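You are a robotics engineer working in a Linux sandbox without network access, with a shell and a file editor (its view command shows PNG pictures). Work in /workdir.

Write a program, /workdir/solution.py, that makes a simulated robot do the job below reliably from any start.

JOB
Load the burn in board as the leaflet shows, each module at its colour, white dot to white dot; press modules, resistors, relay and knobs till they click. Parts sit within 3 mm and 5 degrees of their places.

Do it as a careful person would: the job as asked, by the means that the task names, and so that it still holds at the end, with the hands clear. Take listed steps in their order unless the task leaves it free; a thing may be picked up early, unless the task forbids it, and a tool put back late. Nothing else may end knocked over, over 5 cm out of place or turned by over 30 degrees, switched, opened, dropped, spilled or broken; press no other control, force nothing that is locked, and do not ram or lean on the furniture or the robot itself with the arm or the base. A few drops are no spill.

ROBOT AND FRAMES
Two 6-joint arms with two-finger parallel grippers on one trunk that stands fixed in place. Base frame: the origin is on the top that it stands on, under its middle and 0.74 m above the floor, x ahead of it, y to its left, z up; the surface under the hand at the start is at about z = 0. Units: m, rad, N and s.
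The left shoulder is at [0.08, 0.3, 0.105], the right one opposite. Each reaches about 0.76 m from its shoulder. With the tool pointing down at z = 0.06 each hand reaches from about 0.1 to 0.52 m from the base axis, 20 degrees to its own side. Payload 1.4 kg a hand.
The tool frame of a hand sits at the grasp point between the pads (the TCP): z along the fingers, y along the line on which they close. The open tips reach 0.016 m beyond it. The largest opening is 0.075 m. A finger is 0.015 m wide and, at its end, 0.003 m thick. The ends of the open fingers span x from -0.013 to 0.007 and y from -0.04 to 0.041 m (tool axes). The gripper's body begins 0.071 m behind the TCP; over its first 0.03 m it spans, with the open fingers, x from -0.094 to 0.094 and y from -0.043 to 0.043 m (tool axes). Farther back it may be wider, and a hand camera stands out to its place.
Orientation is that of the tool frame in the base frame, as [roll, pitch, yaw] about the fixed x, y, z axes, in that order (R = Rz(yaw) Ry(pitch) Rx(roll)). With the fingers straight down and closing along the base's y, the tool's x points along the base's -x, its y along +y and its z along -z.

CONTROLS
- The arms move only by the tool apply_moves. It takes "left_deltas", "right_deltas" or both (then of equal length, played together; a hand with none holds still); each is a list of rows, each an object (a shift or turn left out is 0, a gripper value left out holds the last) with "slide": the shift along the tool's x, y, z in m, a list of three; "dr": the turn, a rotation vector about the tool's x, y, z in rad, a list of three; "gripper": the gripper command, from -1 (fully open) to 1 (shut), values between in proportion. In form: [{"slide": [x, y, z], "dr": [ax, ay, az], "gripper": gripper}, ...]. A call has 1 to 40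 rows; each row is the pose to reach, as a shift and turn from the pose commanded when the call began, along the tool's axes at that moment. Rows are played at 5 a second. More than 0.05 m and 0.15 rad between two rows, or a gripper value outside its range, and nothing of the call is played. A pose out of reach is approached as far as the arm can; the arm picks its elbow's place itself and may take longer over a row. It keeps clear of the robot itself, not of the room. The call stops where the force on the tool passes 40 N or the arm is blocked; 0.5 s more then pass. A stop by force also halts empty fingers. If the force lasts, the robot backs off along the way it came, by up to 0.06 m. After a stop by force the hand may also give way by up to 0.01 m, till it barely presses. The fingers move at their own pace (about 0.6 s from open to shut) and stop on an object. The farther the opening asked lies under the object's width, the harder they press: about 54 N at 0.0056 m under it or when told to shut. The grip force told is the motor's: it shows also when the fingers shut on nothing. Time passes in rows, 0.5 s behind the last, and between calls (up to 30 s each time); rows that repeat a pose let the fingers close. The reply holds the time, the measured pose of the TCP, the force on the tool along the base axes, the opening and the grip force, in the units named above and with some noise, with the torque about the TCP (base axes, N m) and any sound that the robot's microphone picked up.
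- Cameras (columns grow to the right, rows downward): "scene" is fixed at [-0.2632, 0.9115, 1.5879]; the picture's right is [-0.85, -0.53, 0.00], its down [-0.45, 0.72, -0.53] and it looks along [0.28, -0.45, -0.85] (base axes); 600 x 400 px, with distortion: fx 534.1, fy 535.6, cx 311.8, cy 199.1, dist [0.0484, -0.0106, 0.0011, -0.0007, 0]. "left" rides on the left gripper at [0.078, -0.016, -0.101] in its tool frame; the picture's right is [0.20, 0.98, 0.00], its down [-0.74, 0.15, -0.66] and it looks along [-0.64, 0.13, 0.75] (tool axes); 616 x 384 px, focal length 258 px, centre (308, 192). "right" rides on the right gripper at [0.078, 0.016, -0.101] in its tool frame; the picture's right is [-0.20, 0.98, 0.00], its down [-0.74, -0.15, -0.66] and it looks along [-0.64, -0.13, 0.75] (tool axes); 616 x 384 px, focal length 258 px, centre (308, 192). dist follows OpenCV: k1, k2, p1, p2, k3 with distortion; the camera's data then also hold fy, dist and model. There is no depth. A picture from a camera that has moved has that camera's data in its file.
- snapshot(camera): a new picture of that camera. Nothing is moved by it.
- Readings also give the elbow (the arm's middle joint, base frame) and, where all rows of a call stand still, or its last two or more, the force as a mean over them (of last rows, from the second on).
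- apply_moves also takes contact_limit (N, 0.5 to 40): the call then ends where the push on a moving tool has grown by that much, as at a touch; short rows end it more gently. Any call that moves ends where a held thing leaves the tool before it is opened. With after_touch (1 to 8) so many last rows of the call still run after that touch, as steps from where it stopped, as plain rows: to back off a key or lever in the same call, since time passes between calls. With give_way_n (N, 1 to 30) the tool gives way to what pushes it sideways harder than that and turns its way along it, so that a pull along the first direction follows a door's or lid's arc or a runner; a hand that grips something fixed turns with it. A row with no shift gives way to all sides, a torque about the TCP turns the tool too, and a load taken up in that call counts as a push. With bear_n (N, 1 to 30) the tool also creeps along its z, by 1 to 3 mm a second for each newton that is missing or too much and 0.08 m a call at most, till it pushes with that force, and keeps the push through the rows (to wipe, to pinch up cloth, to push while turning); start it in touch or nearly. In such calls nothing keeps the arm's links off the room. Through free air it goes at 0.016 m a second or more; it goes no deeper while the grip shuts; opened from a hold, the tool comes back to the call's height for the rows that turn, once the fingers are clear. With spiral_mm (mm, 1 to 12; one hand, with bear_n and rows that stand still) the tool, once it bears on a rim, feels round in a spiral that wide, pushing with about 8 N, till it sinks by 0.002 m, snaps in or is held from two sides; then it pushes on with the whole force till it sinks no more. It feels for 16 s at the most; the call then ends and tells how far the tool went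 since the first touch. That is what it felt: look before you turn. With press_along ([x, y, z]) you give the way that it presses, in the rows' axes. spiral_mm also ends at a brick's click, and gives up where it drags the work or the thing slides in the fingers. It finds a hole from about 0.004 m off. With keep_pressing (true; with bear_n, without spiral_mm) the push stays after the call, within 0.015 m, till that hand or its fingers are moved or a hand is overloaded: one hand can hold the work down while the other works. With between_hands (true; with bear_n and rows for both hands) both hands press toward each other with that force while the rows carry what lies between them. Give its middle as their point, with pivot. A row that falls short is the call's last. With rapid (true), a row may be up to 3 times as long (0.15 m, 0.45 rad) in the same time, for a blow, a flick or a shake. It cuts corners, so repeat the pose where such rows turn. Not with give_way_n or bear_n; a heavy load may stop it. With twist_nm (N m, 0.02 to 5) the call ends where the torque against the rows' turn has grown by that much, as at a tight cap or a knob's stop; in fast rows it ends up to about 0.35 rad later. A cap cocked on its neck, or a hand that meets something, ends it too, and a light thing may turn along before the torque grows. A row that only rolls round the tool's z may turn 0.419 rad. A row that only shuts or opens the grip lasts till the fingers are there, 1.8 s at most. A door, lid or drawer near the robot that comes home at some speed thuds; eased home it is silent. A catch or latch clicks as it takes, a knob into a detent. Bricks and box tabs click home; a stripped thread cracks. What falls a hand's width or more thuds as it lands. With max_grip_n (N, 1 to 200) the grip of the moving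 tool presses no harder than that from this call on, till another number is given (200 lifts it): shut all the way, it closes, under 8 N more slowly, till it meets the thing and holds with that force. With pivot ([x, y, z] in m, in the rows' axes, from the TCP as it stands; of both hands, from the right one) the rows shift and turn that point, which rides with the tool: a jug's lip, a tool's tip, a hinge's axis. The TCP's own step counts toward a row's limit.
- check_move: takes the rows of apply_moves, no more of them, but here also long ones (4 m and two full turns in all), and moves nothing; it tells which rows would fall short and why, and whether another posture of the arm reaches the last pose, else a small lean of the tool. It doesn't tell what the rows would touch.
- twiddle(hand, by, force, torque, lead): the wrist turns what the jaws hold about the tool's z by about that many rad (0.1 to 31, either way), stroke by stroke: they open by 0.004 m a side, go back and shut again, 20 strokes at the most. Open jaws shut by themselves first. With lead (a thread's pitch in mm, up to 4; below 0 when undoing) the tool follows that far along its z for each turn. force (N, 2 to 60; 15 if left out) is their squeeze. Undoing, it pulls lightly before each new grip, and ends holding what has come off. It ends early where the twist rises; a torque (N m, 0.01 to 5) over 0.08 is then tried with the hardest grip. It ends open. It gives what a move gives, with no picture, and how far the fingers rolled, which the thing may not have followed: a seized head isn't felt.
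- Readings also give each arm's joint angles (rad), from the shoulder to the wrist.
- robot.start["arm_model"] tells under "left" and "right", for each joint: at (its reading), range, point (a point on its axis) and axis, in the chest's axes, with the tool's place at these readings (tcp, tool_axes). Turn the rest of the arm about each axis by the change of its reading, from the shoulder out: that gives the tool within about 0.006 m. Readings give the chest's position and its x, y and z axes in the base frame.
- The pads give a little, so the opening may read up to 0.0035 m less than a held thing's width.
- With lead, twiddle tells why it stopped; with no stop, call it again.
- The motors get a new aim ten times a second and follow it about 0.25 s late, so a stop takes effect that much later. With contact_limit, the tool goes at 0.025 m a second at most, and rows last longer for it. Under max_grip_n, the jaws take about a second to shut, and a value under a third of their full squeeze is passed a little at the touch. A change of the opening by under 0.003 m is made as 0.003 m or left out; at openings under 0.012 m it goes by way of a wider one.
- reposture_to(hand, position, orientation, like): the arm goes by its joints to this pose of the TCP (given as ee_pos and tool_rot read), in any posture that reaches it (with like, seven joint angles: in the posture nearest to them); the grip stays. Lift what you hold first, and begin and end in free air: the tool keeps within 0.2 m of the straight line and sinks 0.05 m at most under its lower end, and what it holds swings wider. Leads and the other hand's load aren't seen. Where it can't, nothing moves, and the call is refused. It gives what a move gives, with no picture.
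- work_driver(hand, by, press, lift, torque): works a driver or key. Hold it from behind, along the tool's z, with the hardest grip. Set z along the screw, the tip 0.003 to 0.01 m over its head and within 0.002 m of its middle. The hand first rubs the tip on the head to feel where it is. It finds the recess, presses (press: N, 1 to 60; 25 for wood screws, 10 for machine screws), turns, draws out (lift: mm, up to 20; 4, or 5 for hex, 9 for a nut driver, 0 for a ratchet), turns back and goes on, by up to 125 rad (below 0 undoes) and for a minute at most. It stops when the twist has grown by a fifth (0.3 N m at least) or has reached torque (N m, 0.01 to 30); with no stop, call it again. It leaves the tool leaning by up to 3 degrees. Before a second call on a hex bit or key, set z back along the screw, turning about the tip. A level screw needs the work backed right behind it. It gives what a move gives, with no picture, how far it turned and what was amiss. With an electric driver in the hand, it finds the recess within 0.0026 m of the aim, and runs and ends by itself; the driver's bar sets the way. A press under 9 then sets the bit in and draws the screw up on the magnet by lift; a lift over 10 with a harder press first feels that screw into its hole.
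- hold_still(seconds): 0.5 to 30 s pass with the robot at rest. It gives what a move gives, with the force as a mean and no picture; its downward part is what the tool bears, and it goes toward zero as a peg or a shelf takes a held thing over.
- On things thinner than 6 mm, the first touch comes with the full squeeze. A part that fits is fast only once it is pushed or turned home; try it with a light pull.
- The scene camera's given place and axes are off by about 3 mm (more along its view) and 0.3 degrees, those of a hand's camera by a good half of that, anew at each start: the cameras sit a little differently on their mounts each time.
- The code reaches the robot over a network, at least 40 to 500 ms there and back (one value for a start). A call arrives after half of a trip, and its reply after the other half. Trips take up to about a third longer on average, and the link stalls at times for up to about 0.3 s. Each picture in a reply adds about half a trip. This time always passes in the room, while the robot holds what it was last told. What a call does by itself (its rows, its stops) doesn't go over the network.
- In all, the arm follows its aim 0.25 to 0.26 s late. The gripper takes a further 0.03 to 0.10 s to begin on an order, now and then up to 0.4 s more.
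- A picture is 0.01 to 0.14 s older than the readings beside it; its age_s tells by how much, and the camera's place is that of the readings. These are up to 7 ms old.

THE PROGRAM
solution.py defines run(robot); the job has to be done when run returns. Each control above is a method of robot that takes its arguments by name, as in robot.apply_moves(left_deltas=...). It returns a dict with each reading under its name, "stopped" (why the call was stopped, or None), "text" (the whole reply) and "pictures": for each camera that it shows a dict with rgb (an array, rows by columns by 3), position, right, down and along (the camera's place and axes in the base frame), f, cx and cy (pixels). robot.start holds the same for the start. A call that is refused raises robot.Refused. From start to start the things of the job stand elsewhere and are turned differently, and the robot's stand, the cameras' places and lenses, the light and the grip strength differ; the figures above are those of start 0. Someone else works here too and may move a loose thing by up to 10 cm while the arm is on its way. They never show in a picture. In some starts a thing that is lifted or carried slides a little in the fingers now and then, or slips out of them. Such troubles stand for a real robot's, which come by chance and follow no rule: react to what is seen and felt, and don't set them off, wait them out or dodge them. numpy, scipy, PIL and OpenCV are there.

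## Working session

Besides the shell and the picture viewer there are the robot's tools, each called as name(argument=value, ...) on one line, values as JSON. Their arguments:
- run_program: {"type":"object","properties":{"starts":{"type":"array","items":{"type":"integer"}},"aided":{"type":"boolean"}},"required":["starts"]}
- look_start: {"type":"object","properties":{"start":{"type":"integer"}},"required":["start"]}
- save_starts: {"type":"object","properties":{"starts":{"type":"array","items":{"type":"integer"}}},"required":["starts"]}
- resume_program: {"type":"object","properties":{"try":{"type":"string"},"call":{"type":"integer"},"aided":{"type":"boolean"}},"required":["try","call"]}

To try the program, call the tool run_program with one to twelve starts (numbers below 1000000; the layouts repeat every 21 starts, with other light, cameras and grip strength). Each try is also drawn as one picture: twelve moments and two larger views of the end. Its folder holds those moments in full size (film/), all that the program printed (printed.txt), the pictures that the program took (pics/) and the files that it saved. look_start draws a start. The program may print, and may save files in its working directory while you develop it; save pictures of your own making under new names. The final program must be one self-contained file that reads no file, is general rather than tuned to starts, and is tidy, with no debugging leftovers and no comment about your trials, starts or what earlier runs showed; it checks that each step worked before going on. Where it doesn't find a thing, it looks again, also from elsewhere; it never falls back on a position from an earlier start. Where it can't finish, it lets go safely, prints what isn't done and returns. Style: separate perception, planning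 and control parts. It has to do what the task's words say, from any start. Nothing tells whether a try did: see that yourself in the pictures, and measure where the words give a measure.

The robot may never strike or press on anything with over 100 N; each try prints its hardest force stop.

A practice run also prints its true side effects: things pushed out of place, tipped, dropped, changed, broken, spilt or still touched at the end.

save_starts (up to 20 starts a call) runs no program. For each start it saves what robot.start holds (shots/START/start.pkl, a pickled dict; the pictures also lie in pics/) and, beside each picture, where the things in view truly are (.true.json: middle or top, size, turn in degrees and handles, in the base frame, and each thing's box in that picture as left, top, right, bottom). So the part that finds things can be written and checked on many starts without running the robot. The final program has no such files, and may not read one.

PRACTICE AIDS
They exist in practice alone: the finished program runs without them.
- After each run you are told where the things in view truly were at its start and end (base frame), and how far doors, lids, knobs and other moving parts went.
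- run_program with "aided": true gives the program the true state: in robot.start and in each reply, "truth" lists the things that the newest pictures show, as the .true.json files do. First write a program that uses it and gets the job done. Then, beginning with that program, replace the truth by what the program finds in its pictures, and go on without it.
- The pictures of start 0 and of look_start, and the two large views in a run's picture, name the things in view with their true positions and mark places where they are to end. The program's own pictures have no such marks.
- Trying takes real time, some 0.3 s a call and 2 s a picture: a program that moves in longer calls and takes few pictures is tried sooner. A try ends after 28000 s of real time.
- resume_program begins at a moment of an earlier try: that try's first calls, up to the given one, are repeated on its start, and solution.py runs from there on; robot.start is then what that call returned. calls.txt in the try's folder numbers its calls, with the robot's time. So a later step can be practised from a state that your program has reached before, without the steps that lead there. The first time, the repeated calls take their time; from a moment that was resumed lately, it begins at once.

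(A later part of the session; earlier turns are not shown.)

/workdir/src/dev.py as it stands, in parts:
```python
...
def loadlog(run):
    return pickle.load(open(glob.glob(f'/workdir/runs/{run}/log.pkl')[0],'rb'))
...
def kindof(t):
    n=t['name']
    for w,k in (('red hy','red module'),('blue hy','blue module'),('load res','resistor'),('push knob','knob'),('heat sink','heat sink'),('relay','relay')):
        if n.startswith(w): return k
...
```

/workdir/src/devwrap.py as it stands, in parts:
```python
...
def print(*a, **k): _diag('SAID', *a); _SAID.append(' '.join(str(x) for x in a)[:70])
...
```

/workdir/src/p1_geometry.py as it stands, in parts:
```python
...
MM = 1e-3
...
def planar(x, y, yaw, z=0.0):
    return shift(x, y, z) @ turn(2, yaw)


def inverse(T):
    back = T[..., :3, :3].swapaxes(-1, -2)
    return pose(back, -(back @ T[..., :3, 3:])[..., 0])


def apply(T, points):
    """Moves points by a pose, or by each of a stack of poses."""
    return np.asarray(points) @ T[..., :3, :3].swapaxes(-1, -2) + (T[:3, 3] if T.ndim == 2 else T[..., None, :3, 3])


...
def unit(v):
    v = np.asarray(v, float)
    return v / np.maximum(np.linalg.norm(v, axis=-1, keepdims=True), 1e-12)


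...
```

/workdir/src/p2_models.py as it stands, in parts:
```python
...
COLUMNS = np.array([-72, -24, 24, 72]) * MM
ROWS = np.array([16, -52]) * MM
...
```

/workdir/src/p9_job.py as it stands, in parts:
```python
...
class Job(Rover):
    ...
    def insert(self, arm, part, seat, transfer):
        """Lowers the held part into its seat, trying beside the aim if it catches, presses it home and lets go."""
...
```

```bash
cd /workdir && cat src/p4_vision.py src/p5_perceive.py src/dev.py
```

```text
# ======================================================================================
# Perception
# ======================================================================================

class View:
    """A picture with its camera, its colour maps and the solids of the hand that took it."""

    def __init__(self, picture, gain=1.0, hand=None, hand_pose=None):
        self.picture = picture
        self.rgb = cv2.GaussianBlur(picture["rgb"] * np.float32(gain), (0, 0), 0.6)
        self.focal = np.array([picture["f"], picture.get("fy", picture["f"])])
        self.centre = np.array([picture["cx"], picture["cy"]]) - 0.5
        self.size = np.array(self.rgb.shape[1::-1])
        self.camera = camera_pose(picture)
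        self.maps = {}
        self.free = np.pad(np.ones(self.size[::-1] - 2, np.float32), 1)
        self.own_solids = []
        if hand is not None:
            self.own_solids = moved_planes(hand.planes, hand_pose)
            for corners in hand.hulls:
                self.cover(apply(hand_pose, corners))

    def pixels(self, local):
        return local[..., :2] / np.maximum(local[..., 2:], 1e-3) * self.focal + self.centre

    def project(self, points):
        return self.pixels(apply(inverse(self.camera), points))

    def open_to(self, local, border=4):
        """Which points, given in the camera's frame, are in the picture and not behind the hand."""
        uv = self.pixels(local)
        inside = (local[:, 2] > 0.02) & (uv > border).all(1) & (uv < self.size - border).all(1)
        inside[inside] = ~hidden(local[inside], np.zeros(3), self.own_solids, -0.8 * MM)
        return inside

    def sees(self, points, border=4):
        return self.open_to(apply(inverse(self.camera), np.atleast_2d(points)), border)

    def evidence(self, colour, blur=1.0):
        """A map that is 1 where the colour shows, -1 where it does not and 0 where nothing is known."""
        if (colour, blur) not in self.maps:
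            signed = (2 * COLOUR_MAPS[colour](*cv2.split(self.rgb)) - 1) * self.free
            self.maps[colour, blur] = cv2.GaussianBlur(signed.astype(np.float32), (0, 0), blur)
        return self.maps[colour, blur]

    def cover(self, corners):
        """Leaves out of the colour maps what lies behind a solid, given by its corners in the camera's frame."""
        outline = cv2.convexHull(self.pixels(corners).astype(np.float32)).round().astype(np.int32)
        cv2.fillConvexPoly(self.free, outline, 0)
        cv2.polylines(self.free, [outline], True, 0, 3)


def camera_pose(picture):
    u, _, v = np.linalg.svd(np.array([picture["right"], picture["down"], picture["along"]], float).T)
    return pose(u @ v, picture["position"])


def sample(image, uv):
    """Bilinear samples of an image at an array of pixel positions."""
    flat = uv.reshape(-1, 2).astype(np.float32)
    padded = np.resize(flat, (len(flat) // 1000 + 1, 1000, 2)) if len(flat) else np.zeros((1, 1, 2), np.float32)
    values = cv2.remap(image, padded, None, cv2.INTER_LINEAR, borderMode=cv2.BORDER_REPLICATE)
    return values.reshape(-1, *image.shape[2:])[:len(flat)].reshape(*uv.shape[:-1], *image.shape[2:])


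def ramp(x, low, high):
    return np.clip((x - low) / (high - low), 0, 1)


def visible_edges(view, shape, T, blockers=None):
    """The edge samples that show when the shape stands at T in the camera's frame."""
    edges = shape.edges
    eye = inverse(T)[:3, 3]
    sight = unit(eye - edges[:, :3])
    first, second = (edges[:, 6:9] * sight).sum(1), (edges[:, 9:12] * sight).sum(1)
    shown = np.where(edges[:, 16] > 0, first * second < 0, np.maximum(first, second) > 0.12)
    edges = edges[shown]
    edges = edges[view.open_to(apply(T, edges[:, :3]))]
    edges = edges[~hidden(edges[:, :3], eye, shape.planes)]
    if blockers is not None and len(blockers):
        edges = edges[~hidden(apply(T, edges[:, :3]), np.zeros(3), blockers, -0.3 * MM)]
    return edges


def edge_normals(view, edges, T):
    """Pixel positions of edge samples and their outward normals in the picture."""
    local = apply(T, edges[:, :3])
    uv = view.pixels(local)
    along = unit(view.pixels(local + edges[:, 3:6] @ T[:3, :3].T * 1e-4) - uv)
    normal = along[:, ::-1] * (1, -1)
    outward = view.pixels(local + edges[:, 12:15] @ T[:3, :3].T * 1e-4) - uv
    return uv, normal * np.where((normal * outward).sum(1) < 0, -1, 1)[:, None]


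def measure_edges(view, edges, T, reach):
    """Seeks each edge across its line; gives the pixel found, the normal and the edge's strength."""
    uv, normal = edge_normals(view, edges, T)
    offsets = np.arange(-reach - 1, reach + 1.1, 0.5)
    across = uv[:, None] + normal[:, None] * offsets[:, None]
    aside = (normal[:, ::-1] * (1, -1))[:, None]
    profile = sum(sample(view.rgb, across + aside * k) for k in (-0.9, 0, 0.9)) / 3
    slope = profile[:, 2:] - profile[:, :-2]
    step = edges[:, 15:16]
    strength = np.where(step == 0, np.linalg.norm(slope, axis=2), np.maximum(slope.sum(2) * step, 0) / 3 ** 0.5)
    before, middle, after = strength[:, :-2], strength[:, 1:-1], strength[:, 2:]
    offsets = offsets[2:-2]
    peaks = (middle >= before) & (middle > after)
    merit = peaks * np.sqrt(middle) * np.exp(-0.5 * (offsets / (0.7 * reach)) ** 2)
    pick = np.arange(len(uv)), merit.argmax(1)
    bend = np.minimum(before[pick] - 2 * middle[pick] + after[pick], -1e-6)
    offset = offsets[pick[1]] + 0.25 * np.clip((before[pick] - after[pick]) / bend, -1, 1)
    return uv + normal * offset[:, None], normal, middle[pick] * peaks[pick]


def edge_jacobian(view, points, normal, T):
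    """How far each edge moves across its line for a small move of the shape in its own frame."""
    local = apply(T, points)
    scaled = normal * view.focal / local[:, 2:]
    pull = np.c_[scaled, -(scaled * local[:, :2]).sum(1) / local[:, 2]] @ T[:3, :3]
    return np.hstack([pull, np.cross(points, pull)])


@dataclass
class Fit:
    pose: np.ndarray
    quality: float
    count: int
    information: np.ndarray
    match: float = 0.0


def fit_edges(view, shape, T, prior, blockers=None, reaches=(3, 2, 1.5), anchor=None):
    """Refines a shape's pose in the camera's frame until its edges lie on the picture's.

    prior is the information matrix of the anchor pose, for moves in the shape's own frame.
    """
    anchor = T if anchor is None else anchor
    edges = visible_edges(view, shape, T, blockers)
    if len(edges) < 12:
        return Fit(T, 0.0, 0, np.zeros((6, 6)))
    for reach in reaches:
        found, normal, strength = measure_edges(view, edges, T, reach)
        trust = ramp(strength, 3, 14)
        for _ in range(4):
            miss = ((found - view.pixels(apply(T, edges[:, :3]))) * normal).sum(1)
            weight = trust / (1 + (miss / (0.3 * reach)) ** 2) ** 2 / (0.8 * reach) ** 2
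            J = edge_jacobian(view, edges[:, :3], normal, T)
            information = J.T @ (J * weight[:, None])
            pull = J.T @ (weight * miss) - prior @ to_vector(inverse(anchor) @ T)
            T = T @ from_vector(np.linalg.solve(information + prior, pull))
    agree = trust * np.exp(-0.5 * (miss / 0.6) ** 2)
    return Fit(T, float(agree.mean()), int(agree.sum()), information)


def colour_score(view, shape, poses, blur=1.0):
    """For each pose in the camera's frame: pixels that agree with the shape's colours less those that don't, and all that show."""
    rotation, place = poses[:, :3, :3].astype(np.float32), poses[:, None, :3, 3].astype(np.float32)
    score, shown = np.zeros(len(poses)), np.zeros(len(poses))
    for colour, patches in shape.patches.items():
        patches = patches.astype(np.float32)
        local = patches[:, :3] @ rotation.transpose(0, 2, 1) + place
        facing = np.maximum(-((patches[:, 3:6] @ rotation.transpose(0, 2, 1)) * local).sum(2), 0)
        area = patches[:, 6] * facing * view.focal.prod() / np.maximum(local[..., 2], 0.05) ** 3
        uv = view.pixels(local)
        area *= sample(view.free, uv)
        score += (area * sample(view.evidence(colour, blur), uv)).sum(1)
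        shown += np.abs(area).sum(1)
    return score, shown


def search_pose(view, shape, T, root, rounds=7, count=160, blurs=(2.0, 1.0)):
    """Narrows a cloud of poses round T down to those that match the colours best.

    The columns of root are independent moves, in the shape's frame, of one standard deviation each.
    """
    rng = np.random.default_rng(0)
    size = root.shape[1]
    mean, scatter = np.zeros(size), np.eye(size)
    for k in range(rounds):
        draws = mean + rng.standard_normal((count, size)) @ np.linalg.cholesky(scatter).T
        draws[0] = mean
        score, shown = colour_score(view, shape, T @ from_vector(draws @ root.T), blurs[k * len(blurs) // rounds])
        score = score - 0.004 * np.median(shown) * np.square(draws).sum(1)
        best = draws[np.argsort(-score)[:count // 8]]
        mean = best.mean(0)
        scatter = 0.85 * np.atleast_2d(np.cov(best.T)) + 0.15 * scatter + 1e-6 * np.eye(size)
    return T @ from_vector(root @ mean)


def green_map(r, g, b):
    return ramp((g - np.maximum(r, b)) / (g + 10), 0.02, 0.16)


def socket_map(r, g, b):
    warm = ramp((r - np.maximum(g, b)) / (r + 10), -0.14, -0.04)
    return warm * ramp(cv2.erode(np.maximum(r, g), np.ones((3, 3))), 95, 65)


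def red_map(r, g, b):
    return ramp((r - np.maximum(g, b)) / (r + 10), 0.29, 0.43)


def pink_map(r, g, b):
    return ramp((r - g) / (r + 10), 0.08, 0.18) * ramp((b - g) / (r + 10), -0.06, -0.01)


def blue_map(r, g, b):
    return ramp((b - (r + g) / 2) / (b + 10), 0.25, 0.39)


def yellow_map(r, g, b):
    return ramp((np.minimum(r, g) - b) / (r + 10), 0.22, 0.4) * ramp(r / (g + 5), 0.85, 1.0)


def white_map(r, g, b):
    """1 on lit white or bare metal, a half on the greys that these have in shade."""
    level = np.maximum(r, g) + 10
    blueness = (b - r) / level
    plain = ramp(np.abs(r - g) / level, 0.23, 0.14) * ramp((g - b) / level, 0.3, 0.2)
    lit, shaded = ramp(g, 100, 125) * ramp(blueness, 0.22, 0.14), ramp(g, 45, 65) * ramp(blueness, 0.14, 0.06)
    return plain * np.maximum(lit, shaded / 2)


def black_map(r, g, b):
    level = np.maximum(np.maximum(r, g), b)
    tint = (level - np.minimum(np.minimum(r, g), b)) / (level + 10)
    return np.maximum(ramp(level, 48, 30), ramp(tint, 0.16, 0.09) * ramp(level, 100, 72))


COLOUR_MAPS = {"green": green_map, "socket": socket_map, "red": red_map, "pink": pink_map, "blue": blue_map,
               "yellow": yellow_map, "white": white_map, "black": black_map}


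class HandView(View):
    """A picture from a hand's camera, with the readings of its arm."""

    def __init__(self, picture, arm, angles):
        self.picture, self.arm, self.hand = picture, arm, arm.hand
        self.angles, self.sense, self.opening = angles, arm.sense.copy(), arm.opening
        self.renew()

    def renew(self):
        """Takes the colour balance and the camera's pose from what is now known of the arm."""
        self.mount = self.arm.mount
        super().__init__(self.picture, self.arm.gain, hand_shape(round(self.opening / MM)), inverse(self.mount))
        self.place()

    def place(self):
        self.tool = self.arm.calibration.tool(self.angles, self.sense)
        self.camera = self.tool @ self.mount


def colour_balance(views):
    """The gains that give the bench its usual colour in a camera's pictures."""
    points = bench_grid(0.01)[12:50, 22:-22].reshape(-1, 3)
    colours = np.vstack([sample(view.picture["rgb"], view.project(points[view.sees(points)])) for view in views])
    red, green, blue = colours.T.astype(float)
    bench = colours[(blue > 0.97 * red) & (blue > 0.97 * green) & (blue < 1.9 * red) & (blue > 45)]
    return BENCH_COLOUR / np.median(bench, axis=0) if len(bench) > 100 else np.ones(3)


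def fit_mount(views):
    """Where the camera sits on the tool, from the outline of the open fingers in its pictures."""
    nominal = inverse(CAMERA_MOUNT[views[0].hand])
    prior = adjoint(nominal).T @ spread(*mm(2, 2, 2, 3, 3, 3)) @ adjoint(nominal)
    moves = []
    for view in views:
        bare, fingers = View(view.picture), Shape()
        fingers.edges = hand_shape(round(view.opening / MM, 1)).edges
        fits = [fit_edges(bare, fingers, nominal @ shift(x, y), prior, reaches=(9, 6, 4, 3, 2, 1.5), anchor=nominal)
                for x, y in mm((0, 0), (0, -2), (0, 2), (-3, 0), (3, 0))]
        best = max(fits, key=lambda fit: fit.quality)
        if best.quality > 0.7:
            moves.append(to_vector(inverse(nominal) @ best.pose))
    return inverse(nominal @ from_vector(np.median(moves, axis=0))) if moves else inverse(nominal)


def bench_grid(cell):
    """Level points all over the bench, in rows along x and columns along y."""
    x, y = np.mgrid[-0.02:0.78:cell, -0.62:0.62:cell]
    return np.stack([x, y, 0 * x], axis=-1)


def from_above(view, colour, grid, height, blur=1.0):
    """A colour's evidence laid on a level grid at this height."""
    local = apply(inverse(view.camera), grid + height * UP)
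    return sample(view.evidence(colour, blur), view.pixels(local)) * (local[..., 2] > 0.03)


def camera_doubt(T, shift_sigma, turn_sigma):
    """Moves in the frame of a thing, at T in the camera's frame, that stand for errors of the camera's pose."""
    return adjoint(inverse(T)) @ np.diag([shift_sigma] * 3 + [turn_sigma] * 3)


def board_is_sure(fit, least=70):
    return fit.quality > 0.52 and fit.count > least


def search_board(view, shape, guess, slack, blockers=None):
    """Fits the board near a guess, in the camera's frame, that may be off by slack times a few millimetres."""
    def fit_from(start, reaches):
        return fit_edges(view, shape, start, spread(*[0.02] * 3, *[0.2] * 3), blockers, reaches)

    root = np.hstack([np.diag([2 * MM, 2 * MM, 0, 0, 0, 0.006])[:, [0, 1, 5]], camera_doubt(guess, MM, 0.007)]) * slack
    rng, best = np.random.default_rng(0), fit_from(guess, (4, 3, 2, 1.5))
    for attempt in range(6):
        if best.quality > 0.72:
            break
        start = guess @ from_vector(root @ rng.standard_normal(9) * 0.7 * (attempt > 0))
        near = search_pose(view, shape, start, root, rounds=12, count=160, blurs=(5, 3, 2, 1))
        best = max(best, fit_from(near, (5, 4, 3, 2, 1.5, 1.5)), key=lambda fit: fit.quality)
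    if slack > 2 and board_is_sure(best):
        others = [fit_from(best.pose @ shift(x), (2, 1.5)) for x in (COLUMNS[:2] - COLUMNS[1::-1])]
        best = max([best] + others, key=lambda fit: fit.quality)
    return best


def find_board(view, shape):
    """Seeks the board all over the bench in one picture; gives its fit, or None."""
    cell, size = 6 * MM, 29
    grid = bench_grid(cell)
    tops = {colour: rows[rows[:, 5] > 0.5] for colour, rows in shape.patches.items()}
    seen = {colour: from_above(view, colour, grid, BOARD_TOP + rows[:, 2].mean(), 2.0).astype(np.float32)
            for colour, rows in tops.items() if len(rows)}
    peaks = []
    for yaw in np.arange(0, 360, 6) * DEG:
        score = 0
        for colour in seen:
            cells = np.round(apply(turn(2, yaw), tops[colour][:, :3])[:, :2] / cell).astype(int) + size
            kernel = np.zeros((2 * size + 1, 2 * size + 1), np.float32)
            np.add.at(kernel, tuple(cells.T), tops[colour][:, 6])
            score = score + cv2.filter2D(seen[colour], -1, kernel, borderType=cv2.BORDER_CONSTANT)
        peaks.append((score.max(), *grid.reshape(-1, 3)[score.argmax(), :2], yaw))
    best = max(peaks)
    if best[0] < 0.12 * sum(rows[:, 6].sum() for rows in tops.values()):
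        return None
    opposite = max(peak for peak in peaks if np.cos(peak[3] - best[3]) < -0.9)
    fits = [search_board(view, shape, inverse(view.camera) @ planar(x, y, yaw, BOARD_TOP), 4) for _, x, y, yaw in (best, opposite)]
    best = max(fits, key=lambda fit: fit.quality)
    return best if best.quality > 0.68 and best.count > 400 else None


def sighting(view, fit):
    """What a fit of the board tells about its arm, allowing for what the arm's model cannot hold."""
    seen = view.mount @ fit.pose
    doubt = camera_doubt(seen, 0.4 * MM, 0.0015)
    covariance = 4 * np.linalg.inv(fit.information + spread(*[0.1] * 6)) + doubt @ doubt.T
    return Sighting(view.hand, view.angles, view.sense, seen, np.linalg.inv(np.linalg.cholesky(covariance)))
import sys,pickle,cv2,numpy as np,time,glob
sys.path.insert(0,'/workdir/src')
import explib as X
np.set_printoptions(precision=4,suppress=True,linewidth=200)
for _f in sorted(glob.glob('/workdir/src/p[0-9]*.py')): exec(compile(open(_f).read(),_f,'exec'))
KN={k.name:k for k in KINDS}
rot_z=lambda a:turn(2,a)
def snaps(run): return [e for e in pickle.load(open(f'/workdir/runs/{run}/log.pkl','rb')) if e['kind']=='snap']
def draw(view,items,sc=2,crop=None,gamma=1):
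    im=view.picture['rgb'][...,::-1]
    im=(255*(np.clip(im,0,255)/255.)**(1/gamma)).astype(np.uint8)
    im=cv2.resize(im,None,fx=sc,fy=sc,interpolation=cv2.INTER_CUBIC)
    for it in items:
        shape,T=it[:2];col=it[2] if len(it)>2 else (0,255,255)
        e=visible_edges(view,shape,T,it[3] if len(it)>3 else None)
        for u in view.pixels(apply(T,e[:,:3])):
            cv2.circle(im,tuple(int(x) for x in ((u+.5)*sc-.5)*16),8 if sc<4 else 14,col,-1,cv2.LINE_AA,4)
    if crop is not None:
        x,y,w,h=[int(v*sc) for v in crop];P=int(300*sc);im=np.pad(im,((P,P),(P,P),(0,0)))[max(0,P+y-h):P+y+h,max(0,P+x-w):P+x+w]
    return cv2.rotate(im,cv2.ROTATE_180)
def tile(ims,cols,out):
    ims=list(ims);H=max(i.shape[0] for i in ims);W=max(i.shape[1] for i in ims)
    ims=[np.pad(i,((0,H-i.shape[0]),(0,W-i.shape[1]),(0,0))) for i in ims]
    while len(ims)%cols: ims.append(np.zeros_like(ims[0]))
    cv2.imwrite(out,np.vstack([np.hstack(ims[i:i+cols]) for i in range(0,len(ims),cols)]))
def label(im,t):
    im=np.ascontiguousarray(im);cv2.putText(im,t,(3,14),0,.45,(0,0,0),3);cv2.putText(im,t,(3,14),0,.45,(255,255,255),1);return im
def tune(build,P,obs,names=None,reaches=(3,3,2,2,1.5,1.5,1.5),damp=.05,verbose=True):
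    """obs: list of dict(v=view,T=pose,prior=info,anchor=pose or None,arg=extra for build,blockers)"""
    P=dict(P);names=names or list(P)
    for reach in reaches:
        H=np.eye(len(names))*damp;g=np.zeros(len(names));res={};qs=[];cache={}
        for o in obs:
            arg=o.get('arg',())
            if arg not in cache:
                B=build(P,*arg);base=B.edges[:,:3].copy()
                dP=np.stack([(build({**P,n:P[n]+.01},*arg).edges[:,:3]-base)/.01 for n in names],-1)
                B.edges[:,16]=B.edges[:,16]+np.arange(len(base))*100;cache[arg]=B,dP
            B,dP=cache[arg];v=o['v'];anchor=o.setdefault('anchor',o['T'])
            f=fit_edges(v,B,o['T'],o['prior'],o.get('blockers'),reaches=(reach,reach),anchor=anchor);o['T']=T=f.pose;qs.append(f.quality);o['q']=f.quality
            e=visible_edges(v,B,T,o.get('blockers'));idx=(e[:,16]//100).astype(int);tag=(e[:,16]%100).astype(int)
            if len(e)<12: continue
            found,n,st=measure_edges(v,e,T,reach)
            miss=((found-v.pixels(apply(T,e[:,:3])))*n).sum(1)
            w=ramp(st,3,14)/(1+(miss/(.35*reach))**2)**2/(.8*reach)**2
            J=edge_jacobian(v,e[:,:3],n,T);Jp=np.einsum('ni,nik->nk',J[:,:3],dP[idx])
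            A=np.linalg.inv(J.T@(J*w[:,None])+o['prior']);C=Jp.T@(J*w[:,None])
            H+=Jp.T@(Jp*w[:,None])-C@A@C.T;g+=Jp.T@(w*miss)-C@A@(J.T@(w*miss)-o['prior']@to_vector(inverse(anchor)@T))
            for t in set(tag): res.setdefault(t,[]).append(np.c_[miss,st][tag==t])
        for n,x in zip(names,np.linalg.solve(H,g)): P[n]+=x*1.2
    if verbose:
        print('quality',np.round(qs,2));print({n:round(float(x),2) for n,x in P.items()})
        for t,r in sorted(res.items()):
            r=np.vstack(r);print(t,len(r),'med %.2f medabs %.2f strength %.0f'%(np.median(r[:,0]),np.median(abs(r[:,0])),np.median(r[:,1])),end='; ')
        print()
    return P
import os,types
def loadlog(run):
    return pickle.load(open(glob.glob(f'/workdir/runs/{run}/log.pkl')[0],'rb'))
def decode(p): return dict(p,rgb=cv2.imdecode(p['rgb'],1))
def logviews(run,L=None):
    L=L or loadlog(run);calls={e['n']:e for e in L['log'] if e['kind']=='call'};out=[]
    arms={h:types.SimpleNamespace(hand=h,calibration=Calibration(h),mount=CAMERA_MOUNT[h],gain=np.ones(3)) for h in HANDS}
    for e in L['log']:
        if e['kind']=='view':
            a=arms[e['hand']];a.opening=e['opening'];a.sense=e['sense'];a.mount=e['mount'];a.gain=e.get('gain',np.ones(3));a.calibration.terms=e['terms']
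            r=calls[e['n']]['reply'];v=HandView(decode(r['pictures'][e['hand']]),a,e['angles']);v.n=e['n'];v.truth=r.get('truth');out.append(v);o=HANDS[1-HANDS.index(v.hand)];v.others={o:joint_angles(o,read_pose([calls[k]['reply'] for k in sorted(calls) if k<=e['n'] and o+'_ee_pos' in calls[k]['reply']][-1],o))}
    return L,arms,out
def alltruth(L):
    T={}
    for r in [L['start']]+[e['reply'] for e in L['log'] if e['kind']=='call']:
        for t in r.get('truth') or []: T[t['name'],tuple(np.round(t['centre'],3))]=t
    return list(T.values())
def surveyed(run):
    "views with the final calibration and the board's pose"
    f=f'/workdir/tmp/sv_{run}.pkl';L,arms,vs=logviews(run)
    if not os.path.exists(f):
        for h in HANDS:
            own=[v for v in vs if v.hand==h]
            if own: arms[h].mount=fit_mount(own[:5])
        ss=[];board=None
        for v in vs:
            mount=arms[v.hand].mount;v.renew()
            fit=None if board is None else search_board(v,inverse(v.camera)@board,3)
            if (fit is None or not board_is_sure(fit,300)) and sum(s.hand==v.hand for s in ss)<3: fit=find_board(v)
            if fit and board_is_sure(fit,300):
                ss.append(sighting(v,fit));board=calibrate({h:arms[h].calibration for h in HANDS},ss,v.camera@fit.pose if board is None else board)
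        pickle.dump((board,{h:(arms[h].mount,arms[h].calibration.terms) for h in HANDS},len(ss)),open(f,'wb'))
    board,c,n=pickle.load(open(f,'rb'))
    for h in HANDS: arms[h].mount,arms[h].calibration.terms=c[h]
    for h in HANDS: arms[h].gain=colour_balance([v for v in vs if v.hand==h][:4])
    for v in vs: v.renew()
    return L,arms,vs,board
def ortho(vs,x0=-.05,x1=.85,y0=-.8,y1=.8,cell=.001,z=0,F=np.eye(4)):
    x,y=np.mgrid[x1:x0:-cell,y1:y0:-cell];g=apply(F,np.stack([x,y,0*x+z],-1));best=np.zeros(x.shape);im=np.zeros(x.shape+(3,))
    for v in vs:
        l=apply(inverse(v.camera),g);uv=v.pixels(l);w=sample(v.free,uv)*(l[...,2]>.03)*v.camera[2,3]/np.linalg.norm(l,axis=-1)**2.5
        m=w>best;im[m]=sample(v.rgb,uv)[m];best[m]=w[m]
    return im[...,::-1].astype(np.uint8).copy()
RUNS=[os.path.basename(p) for p in sorted(glob.glob('/workdir/runs/00[89]_*')+glob.glob('/workdir/runs/010_*'))]

def kindof(t):
    n=t['name']
    for w,k in (('red hy','red module'),('blue hy','blue module'),('load res','resistor'),('push knob','knob'),('heat sink','heat sink'),('relay','relay')):
        if n.startswith(w): return k
cv2.setNumThreads(1)
```

```bash
cd /workdir && ls runs | tail -8 && cat tmp/sf.py tmp/pl.py tmp/kn.py tmp/ed.py && grep -n "knob" -A3 runs/014_start0/diag.txt | cut -c1-170 | tail -50
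```

```text
012_start0
013_start0
013_start24
013_start5
014_start0
014_start1
014_start2
014_start3
"sf.py run filter-expression [scale] [half-size] : draws logged fits"
import sys;sys.path.insert(0,'/workdir/src')
from dev import *
run=sys.argv[1];L,arms,vs=logviews(run);V={v.n:v for v in vs};ims=[]
sc=float(sys.argv[3]) if len(sys.argv)>3 else 2;h=int(sys.argv[4]) if len(sys.argv)>4 else 75
for e in L['log']:
    if e['kind']=='fit' and eval(sys.argv[2],dict(e,m=e['quality']+e['match'])):
        v=V[e['n']];shape=KN[e['what']].shape if e['what'] else BOARD;u=v.pixels(e['pose'][:3,3])
        ims.append(label(draw(v,[(shape,e['pose'])],sc,(*u,h,h) if h else None,1.4),'%d %s %.2f %.2f %d'%(e['n'],e['f'][-5:],e['quality'],e['match'],e['count'])))
print(len(ims));N=int(sys.argv[5]) if len(sys.argv)>5 else 8;ims=ims[::max(1,len(ims)//N)];tile(ims[:N],max(1,int(1250/ims[0].shape[1])),'/workdir/tmp/a.png')
import sys;sys.path.insert(0,'/workdir/src')
from dev import *
PARK={h: np.array([0.35 * SIDE[h], -0.65, 2.15, 1.35, 0, 0]) for h in HANDS}
def load(run):
    D=pickle.load(open(f'/workdir/tmp/sc_{run}.pkl','rb'));arms={h:types.SimpleNamespace(hand=h,calibration=Calibration(h),angles=PARK[h]) for h in HANDS}
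    for h in HANDS: arms[h].calibration.terms=D['terms'][h]
    sc=Scene(arms);sc.board,sc.leaflet,sc.mat=D['board'],D['leaflet'],D['mat'];sc.bench=shift(*sc.board[:2,3]);sc.slack=0
    for n,T,m in D['parts']:
        if m<1: continue
        k=KN[n]
        if n=='knob': T=pose(None,T[:3,3])
        if n=='resistor' and 0:pass
        if n=='relay':
            T=[T@S for S in k.same_look if abs((T@S)[2,0])>.8][0]
        L=levelled(T)
        if gap(L,T)[1]<.12: T=L;T[2,3]=sc.support(T[:3,3])+np.abs(T[2,:3])@k.half
        sc.parts.append(Part(k,T,m))
    return sc
def terrains(sc,part):
    g=Terrain()
    for s,T in sc.things(part): g.add(s,T)
    return {None:g,**{h:Terrain(g).add(arm_shape(o,PARK[o]),np.eye(4)) for h,o in (HANDS,HANDS[::-1])}}
def desc(pl):
    o=''
    for a,b,k,d,dep in pl.chain:
        G=pl.grips.poses[d,dep];t=[np.degrees(np.arctan2((pl.places[p]@G)[2,0],-(pl.places[p]@G)[2,2])) for p in (a,b)]
        o+='LR'[k]+('%d>%d'%(round(t[0]),round(t[1])) if abs(t[0])+abs(t[1])>3 else '')
    return o
if __name__=='__main__':
  for run in RUNS[int(sys.argv[1])::int(sys.argv[2])]:
    sc=load(run);seats=board_seats([]);out='';ts=[]
    cols='blue red blue red red blue blue red'.split()
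    for s,c in zip(seats[5:13],cols): s.kind=KN[c+' module']
    for s in seats:
        parts=sorted([p for p in sc.parts if p.kind is s.kind and not p.seated],key=lambda p:-p.pose[1,3])
        rest=sorted([q for q in seats if q.kind is s.kind and q.part is None],key=lambda q:q.pose[0,3])
        if not parts: continue
        p=parts[min(rest.index(s),len(parts)-1)];t=time.time()
        pl=TransferPlanner(sc.arms,terrains(sc,p),s.kind,p.pose,sc.board@s.pose@s.kind.same_use);tr=pl.first_transfer();ts.append(time.time()-t)
        out+=' '+(desc(pl)+':%.1f'%tr.cost if tr else 'FAIL(%s %.2f %.2f)'%(s.kind.name,*p.pose[:2,3]));s.part=p;p.seated=True;p.pose=sc.board@s.pose
    print(run[4:],out,'t %.1f max %.1f'%(sum(ts),max(ts)),flush=True)
"contact heights in insertion tries"
import sys;sys.path.insert(0,'/workdir/src')
from dev import *
run,what=sys.argv[1:3];lo,hi=map(int,sys.argv[3:5])
L=loadlog(run);V={e['n']:e for e in L['log'] if e['kind']=='view'};prev=None;o=''
for e in L['log']:
    if e['kind']=='plan' and e['transfer']: P=e
    if not lo<=e.get('n',0)<=hi: continue
    if e['kind']=='fit' and e['f']=='fit_held': H=V[e['n']]['mount']@e['pose'];w=e['what']
    if e['kind']=='fit' and e['f']=='fit_loaded_board': B=e['camera']@e['pose']
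    if e['kind']=='send' and e['by']=='ease_to' and prev['by']=='follow' and what in w:
        inb=inverse(P['board'])@P['transfer']['target'];d=(inverse(B)@e['tool']@H)[:3,3]-inb[:3,3]
        nom=inverse(P['transfer']['grip']);R=(inverse(B)@e['tool'])[:3,:3]
        print(e['n'],'miss in tool axes',(R.T@d/MM*(1,1,-1)).round(1),'held-nominal',((H-nom)[:3,3]/MM).round(1),'rot %.1f'%(gap(H,nom)[1]/DEG))
    if e['kind']=='send': prev=e
def sub(f,a,b,n=1):
    s=open(f).read();assert s.count(a)>=1,(f,a);open(f,'w').write(s.replace(a,b) if n==0 else s.replace(a,b,n))
def cut(f,a,b,new):
    s=open(f).read();i=s.index(a);j=s.index(b,i) if b else len(s);open(f,'w').write(s[:i]+new+s[j:])
247-1439   lined up held moved 0.2mm 0.0deg, board off 1.6mm h0.91+0.9 B0.83/371 h0.92+0.9 B0.81/337
--
259:1654 SAID knob 2: the knob does not go in
260-1659   down at 0.480 -0.140 h0.89+0.8
261:1671  pick knob right at 0.480 -0.137 0.009 tilt 0>0 w16 cost 1.5 final 1 l0.82+0.9
262-1679   lined up h0.50+0.8 B0.69/520 h0.56+0.9 B0.72/556 h0.56+0.9 B0.71/568
263:1679 SAID knob 2: the knob in the fingers and the board do not both show
264-1684   down at 0.480 -0.140 h0.63+0.9
265:1695  pick knob right at 0.481 -0.136 0.008 tilt 0>0 w16 cost 1.5 final 1 l0.82+0.8
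266-1707   lined up held moved 0.9mm 2.5deg, board off 2.0mm h0.92+0.9 B0.78/339 h0.89+0.9 B0.71/285
267-1727   lined up held moved 0.1mm 0.1deg, board off 2.0mm h0.92+0.9 B0.72/303 h0.90+0.9 B0.71/287
268-1741   lined up held moved 0.1mm 0.0deg, board off 2.6mm h0.85+0.9 B0.72/300 h0.93+0.9 B0.71/287
--
280:1970 SAID knob 2: the knob does not go in
281-1975   down at 0.480 -0.140 h0.78+0.8
282:1984  pick knob right at 0.480 -0.128 0.008 tilt 0>0 w16 cost 1.4 final 1 l0.78+0.9
283-1992   lined up h0.56+0.9 B0.74/602 h0.47+0.9 B0.75/621 h0.53+0.9 B0.76/691
284:1992 SAID knob 2: the knob in the fingers and the board do not both show
285-1997   down at 0.480 -0.140 h0.59+0.9
286:2007  pick knob right at 0.480 -0.131 0.009 tilt 0>0 w16 cost 1.5 final 1 l0.77+0.9
287-2021   lined up held moved 3.5mm 0.4deg, board off 2.3mm h0.89+0.9 B0.75/313 h0.80+0.9 B0.72/280
288-2042   lined up held moved 0.1mm 0.1deg, board off 2.6mm h0.81+0.9 B0.73/293 h0.87+0.9 B0.70/280
289-2063   lined up held moved 0.0mm 0.0deg, board off 2.0mm h0.80+0.9 B0.72/294 h0.85+0.9 B0.72/291
--
301:2268 SAID knob 2: the knob does not go in
302-2273   down at 0.420 -0.180 h0.87+0.8
303:2284  pick knob right at 0.422 -0.176 0.009 tilt 15>15 w16 cost 2.1 final 1 l0.80+0.9
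304-2309   lined up held moved 1.7mm 0.8deg, board off 3.3mm h0.69+0.9 B0.85/398 h0.61+0.9 B0.87/341 h0.70+0.8 B0.85/327
305-2330   lined up held moved 0.0mm 0.2deg, board off 3.3mm h0.70+0.8 B0.86/297 h0.62+0.9 B0.85/340
306-2350   lined up held moved 0.0mm 0.0deg, board off 4.4mm h0.69+0.8 B0.84/336 h0.63+0.9 B0.86/355
--
318:2681 SAID knob 3: the knob does not go in
319-2686   down at 0.155 0.110 h0.72+0.8
320:2694  pick knob left at 0.153 0.115 0.016 tilt 0>0 w16 cost 1.3 final 1 l0.55+0.6 l0.59+0.7
321-2701   lined up h0.51+0.8 B0.78/612 h0.62+0.8 B0.76/601 h0.57+0.7 B0.77/632
322:2701 SAID knob 3: the knob in the fingers and the board do not both show
323-2706   down at 0.340 0.310 h0.60+0.5
324:2715  pick knob left at 0.340 0.308 0.015 tilt 0>0 w16 cost 1.3 final 1 l0.85+0.3 l0.88+0.3
325-2726   lined up held moved 0.6mm 0.3deg, board off 0.4mm h0.90+0.9 B0.79/610 h0.84+0.9 B0.77/516
326-2735   lined up held moved 0.1mm 0.1deg, board off 0.7mm h0.89+0.9 B0.79/525
327-2742   lined up held moved 0.1mm 0.0deg, board off 0.7mm h0.90+0.9 B0.78/527
--
329:2749 knob 3: clicked 1 home 1
330:2759  pick knob right at 0.331 -0.132 0.009 tilt 0>0 w16 cost 1.5 final 1 l0.89+0.8
331-2775   lined up held moved 1.8mm 0.3deg, board off 0.9mm h0.80+0.9 B0.75/612 h0.76+0.9 B0.72/492
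332-2798   lined up held moved 0.0mm 0.0deg, board off 1.3mm h0.69+0.9 B0.73/546 h0.84+0.9 B0.75/629 h0.77+0.9 B0.72/512
333-2838   lined up held moved 0.0mm 0.0deg, board off 0.8mm h0.84+0.9 B0.74/600 h0.71+0.9 B0.72/512 h0.83+0.9 B0.75/602 h0.78+0.9 B0.72/490
--
341:3064 knob 4: clicked 1 home 1
342:3065 SAID not done: resistor 1, resistor 2, resistor 3, relay 1, knob 2
```

```bash
cd /workdir && cat > tmp/ke.py <<'EOF'
"visual error of the held part relative to the board, against the truth"
import sys;sys.path.insert(0,'/workdir/src')
from dev import *
def true_board(L):
    calls=[e for e in L['log'] if e['kind']=='call' and e['reply'].get('truth')]
    last={}
    for e in calls:
        for t in e['reply']['truth']: last[t['name']]=t
    return last
L=loadlog(sys.argv[1]);last=true_board(L)
for n,t in last.items(): print(n,{k:v for k,v in t.items() if k not in('name','box','handles')})
EOF
python tmp/ke.py 014_start0 | cut -c1-220 | head -30
```

```text
heat sink {'centre': [0.362, 0.071, 0.052], 'size': [0.236, 0.03, 0.021], 'yaw': 90.0, 'tilt': 0, 'foot_top_z': [0.041, 0.062]}
red hybrid module {'centre': [0.294, -0.002, 0.033], 'size': [0.026, 0.04, 0.017], 'yaw': -90.0, 'tilt': 0, 'foot_top_z': [0.024, 0.041]}
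blue hybrid module {'centre': [0.294, 0.046, 0.033], 'size': [0.026, 0.04, 0.017], 'yaw': -90.0, 'tilt': 0, 'foot_top_z': [0.024, 0.041]}
load resistor {'centre': [0.382, 0.227, 0.01], 'size': [0.028, 0.012, 0.028], 'yaw': -159.0, 'tilt': 79, 'foot_top_z': [0.0, 0.019]}
push knob {'centre': [0.294, -0.038, 0.056], 'size': [0.016, 0.016, 0.018], 'yaw': 118.0, 'tilt': 0, 'foot_top_z': [0.047, 0.065]}
```

```bash
cd /workdir && cat > tmp/ke.py <<'EOF'
"visual error of the held part relative to the board, against the truth: ke.py RUN what lo hi step"
import sys;sys.path.insert(0,'/workdir/src')
from dev import *
def true_board(L,est):
    pts={tuple(t['centre']) for e in L['log'] if e['kind']=='call' for t in e['reply'].get('truth') or [] if 'module' in t['name'] and t['tilt']==0 and abs(t['centre'][2]-.0325)<.0011}
    pts=np.array(list(pts));S=np.array([(x,y,.0125) for x in COLUMNS for y in ROWS]);B=est.copy()
    for _ in range(4):
        loc=apply(inverse(B),pts);k=np.linalg.norm(loc[:,None]-S,axis=2).argmin(1);d=(loc-S[k])[:,:2]
        J=np.zeros((len(k),2,3));J[:,0,0]=J[:,1,1]=1;J[:,0,2]=-S[k,1];J[:,1,2]=S[k,0]
        x=np.linalg.lstsq(J.reshape(-1,3),d.ravel(),rcond=None)[0];B=B@planar(*x)
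    return B
if __name__=='__main__':
    run,what=sys.argv[1:3];lo,hi,step=map(int,sys.argv[3:6]);L=loadlog(run)
    est=[e for e in L['log'] if e['kind']=='survey'][0]['board'];B=true_board(L,est)
    V={e['n']:e for e in L['log'] if e['kind']=='view'};C={e['n']:e for e in L['log'] if e['kind']=='call'};H=None;out=[]
    for e in L['log']:
        if not lo<=e.get('n',0)<=hi: continue
        if e['kind']=='fit' and e['f']=='fit_held': H=e if what in e['what'] else None
        if e['kind']=='fit' and e['f']=='fit_loaded_board' and H is not None and H['n']==e['n']:
            mine=inverse(e['pose'])@H['pose'];ts=[t for t in C[e['n']]['reply'].get('truth') or [] if kindof(t)==H['what']]
            if not ts: continue
            tr=apply(inverse(B),np.array([t['centre'] for t in ts]));k=np.linalg.norm(tr-mine[:3,3],axis=1).argmin()
            ray=unit(mine[:3,3]-inverse(e['pose'])[:3,3]);d=(mine[:3,3]-tr[k])/MM
            out.append('%d %s true %s err %s along ray %.1f across %.1f tilt true %d mine %.0f  q %.2f n %d'%(e['n'],V[e['n']]['hand'][0],(tr[k]/MM).round(0),d.round(1),d@ray,np.linalg.norm(d-ray*(d@ray)),ts[k]['tilt'],np.degrees(np.arccos(abs(mine[2,2]))),H['quality'],H['count']))
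    print('\n'.join(out[::step]))
EOF
python tmp/ke.py 014_start0 knob 1300 3100 6; python tmp/ke.py 014_start2 knob 0 3100 2
```

```text
1301 r true [192.  -8. -11.] err [-81.8  23.7  60.3] along ray -81.8 across 64.8 tilt true 0 mine 1  q 0.95 n 19
1384 r true [192.  -8. -11.] err [-83.7  30.4  72.5] along ray -78.2 across 84.2 tilt true 0 mine 0  q 0.80 n 20
1445 r true [192.  -8. -11.] err [-87.9  22.1  64. ] along ray -75.6 across 81.3 tilt true 0 mine 1  q 0.90 n 15
1499 r true [192.  -8. -11.] err [-87.3  22.5  63.6] along ray -75.6 across 80.4 tilt true 0 mine 0  q 0.95 n 16
1554 r true [192.  -8. -11.] err [-87.7  23.6  65.5] along ray -76.1 across 82.2 tilt true 0 mine 1  q 0.94 n 16
1615 r true [192.  -8. -11.] err [-86.2  21.1  63. ] along ray -75.1 across 78.7 tilt true 0 mine 1  q 0.94 n 15
1678 r true [192.  -8. -11.] err [-89.3  22.3 101. ] along ray -41.5 across 130.2 tilt true 0 mine 4  q 0.56 n 11
1741 r true [192.  -8. -11.] err [-83.2  23.8  58.9] along ray -90.3 across 53.0 tilt true 0 mine 1  q 0.93 n 16
1795 r true [192.  -8. -11.] err [-83.   22.8  60.7] along ray -92.7 across 49.9 tilt true 0 mine 1  q 0.93 n 15
1857 r true [192.  -8. -11.] err [-83.7  26.   60.1] along ray -91.6 across 53.9 tilt true 0 mine 1  q 0.90 n 15
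1919 r true [192.  -8. -11.] err [-84.   22.4  58.6] along ray -91.0 across 52.1 tilt true 0 mine 1  q 0.94 n 15
1989 r true [192.  -8. -11.] err [-86.3  22.2  87.4] along ray -44.2 across 116.7 tilt true 0 mine 1  q 0.47 n 7
2048 r true [192.  -8. -11.] err [-88.3  21.3  62.1] along ray -100.2 across 45.5 tilt true 0 mine 1  q 0.80 n 16
2108 r true [192.  -8. -11.] err [-82.9  23.4  59.6] along ray -96.0 across 42.0 tilt true 0 mine 1  q 0.88 n 17
2168 r true [192.  -8. -11.] err [-84.2  27.4  59.2] along ray -96.1 across 46.0 tilt true 0 mine 1  q 0.88 n 17
2226 r true [192.  -8. -11.] err [-82.8  22.2  59.1] along ray -95.5 across 41.3 tilt true 0 mine 1  q 0.88 n 17
2302 r true [192.  -8. -11.] err [-302.7  -44.3   58.6] along ray -162.9 across 265.5 tilt true 0 mine 1  q 0.70 n 14
2364 r true [192.  -8. -11.] err [-302.4  -42.6   67.4] along ray -166.9 across 264.5 tilt true 0 mine 1  q 0.62 n 12
2417 r true [192.  -8. -11.] err [-300.   -44.9   62.2] along ray -165.5 across 261.7 tilt true 0 mine 1  q 0.59 n 12
2479 r true [192.  -8. -11.] err [-304.1  -46.2   72.1] along ray -166.1 across 268.8 tilt true 0 mine 1  q 0.69 n 13
2537 r true [192.  -8. -11.] err [-305.   -43.8   73.7] along ray -165.0 across 270.4 tilt true 0 mine 1  q 0.72 n 14
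2590 r true [192.  -8. -11.] err [-300.7  -44.9   67.5] along ray -164.9 across 264.1 tilt true 0 mine 0  q 0.67 n 13
2648 r true [192.  -8. -11.] err [-301.1  -46.2   58.2] along ray -160.6 across 265.2 tilt true 0 mine 1  q 0.73 n 14
2717 l true [192.  -8. -11.] err [-300.4  -42.8   71.8] along ray -54.7 across 307.0 tilt true 0 mine 0  q 0.90 n 14
2781 r true [104. -54.  53.] err [-0.   0.1 -0.2] along ray 0.3 across 0.1 tilt true 1 mine 1  q 0.69 n 11
2822 r true [108. -52.  50.] err [-0.   0.3  0.6] along ray -0.4 across 0.6 tilt true 2 mine 1  q 0.71 n 11
2867 r true [104. -53.  53.] err [ 0.3 -0.2 -0.4] along ray 0.1 across 0.5 tilt true 0 mine 0  q 0.72 n 11
2908 r true [106. -52.  51.] err [ 0.  -0.3  0.3] along ray -0.4 across 0.1 tilt true 2 mine 1  q 0.72 n 11
2948 r true [106. -51.  52.] err [-0.  -0.4 -0.1] along ray -0.1 across 0.4 tilt true 1 mine 1  q 0.80 n 12
2989 r true [106. -53.  66.] err [ 0.2  0.4 -0.5] along ray 0.5 across 0.4 tilt true 1 mine 1  q 0.87 n 13
3041 r true [108. -50.  49.] err [ 0.4 -0.3  0.4] along ray -0.6 across 0.3 tilt true 2 mine 2  q 0.75 n 11
686 r true [294. 187. -11.] err [-398.6 -165.6   70.5] along ray 86.3 across 428.8 tilt true 0 mine 1  q 0.66 n 14
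721 r true [111.  16.  56.] err [-1.   0.7 -0.7] along ray 1.1 across 0.7 tilt true 1 mine 8  q 0.66 n 12
753 r true [108.  16.  36.] err [-214.4  -69.    19.5] along ray 57.4 across 218.7 tilt true 0 mine 1  q 0.62 n 14
760 r true [108.  16.  36.] err [-216.4  -68.1   21.9] along ray 52.9 across 221.7 tilt true 0 mine 1  q 0.62 n 13
770 r true [108.  16.  36.] err [-216.9  -66.5   24.5] along ray 49.8 across 222.7 tilt true 0 mine 1  q 0.62 n 12
780 r true [108.  16.  36.] err [-216.2  -68.3   21.7] along ray 51.4 across 221.9 tilt true 0 mine 0  q 0.62 n 13
809 r true [109. -52.  48.] err [-0.9  0.6 -0.2] along ray 0.8 across 0.8 tilt true 1 mine 0  q 0.75 n 13
```

```bash
cd /workdir && cat > tmp/t1.py <<'EOF'
import sys;sys.path.insert(0,'/workdir/src')
from dev import *
L=loadlog(sys.argv[1]);C={e['n']:e for e in L['log'] if e['kind']=='call'}
for n in map(int,sys.argv[2:]):
    r=C[n]['reply'];print(n,np.round(r['right_ee_pos'],3),np.round(r['left_ee_pos'],3))
    for t in r.get('truth') or []:
        if 'module' not in t['name']: print('   ',t['name'],t['centre'],t['tilt'],t['size'])
EOF
python tmp/t1.py 014_start0 1301 2302; grep -n "pick knob" runs/014_start0/diag.txt | cut -c1-120; python tmp/sf.py 014_start0 "what=='knob' and (1280<n<1310 or 2275<n<2305 or 2700<n<2720 or 2750<n<2785)" 3 50 12
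```

```text
219:1057  pick knob left at 0.297 -0.108 0.009 tilt 0>0 w16 cost 1.7 final 1 l0.71+0.8
223:1082  pick knob right at 0.406 -0.147 0.009 tilt 0>0 w16 cost 1.5 final 1 l0.90+0.9
227:1104  pick knob right at 0.479 -0.134 0.009 tilt 0>0 w16 cost 1.4 final 1 l0.79+0.9
244:1382  pick knob right at 0.479 -0.132 0.009 tilt 0>0 w16 cost 1.4 final 1 l0.79+0.9
261:1671  pick knob right at 0.480 -0.137 0.009 tilt 0>0 w16 cost 1.5 final 1 l0.82+0.9
265:1695  pick knob right at 0.481 -0.136 0.008 tilt 0>0 w16 cost 1.5 final 1 l0.82+0.8
282:1984  pick knob right at 0.480 -0.128 0.008 tilt 0>0 w16 cost 1.4 final 1 l0.78+0.9
286:2007  pick knob right at 0.480 -0.131 0.009 tilt 0>0 w16 cost 1.5 final 1 l0.77+0.9
303:2284  pick knob right at 0.422 -0.176 0.009 tilt 15>15 w16 cost 2.1 final 1 l0.80+0.9
320:2694  pick knob left at 0.153 0.115 0.016 tilt 0>0 w16 cost 1.3 final 1 l0.55+0.6 l0.59+0.7
324:2715  pick knob left at 0.340 0.308 0.015 tilt 0>0 w16 cost 1.3 final 1 l0.85+0.3 l0.88+0.3
330:2759  pick knob right at 0.331 -0.132 0.009 tilt 0>0 w16 cost 1.5 final 1 l0.89+0.8
15Traceback (most recent call last):
  File "/workdir/tmp/t1.py", line 5, in <module>
    r=C[n]['reply'];print(n,np.round(r['right_ee_pos'],3),np.round(r['left_ee_pos'],3))
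                                     ~^^^^^^^^^^^^^^^^
KeyError: 'right_ee_pos'
```

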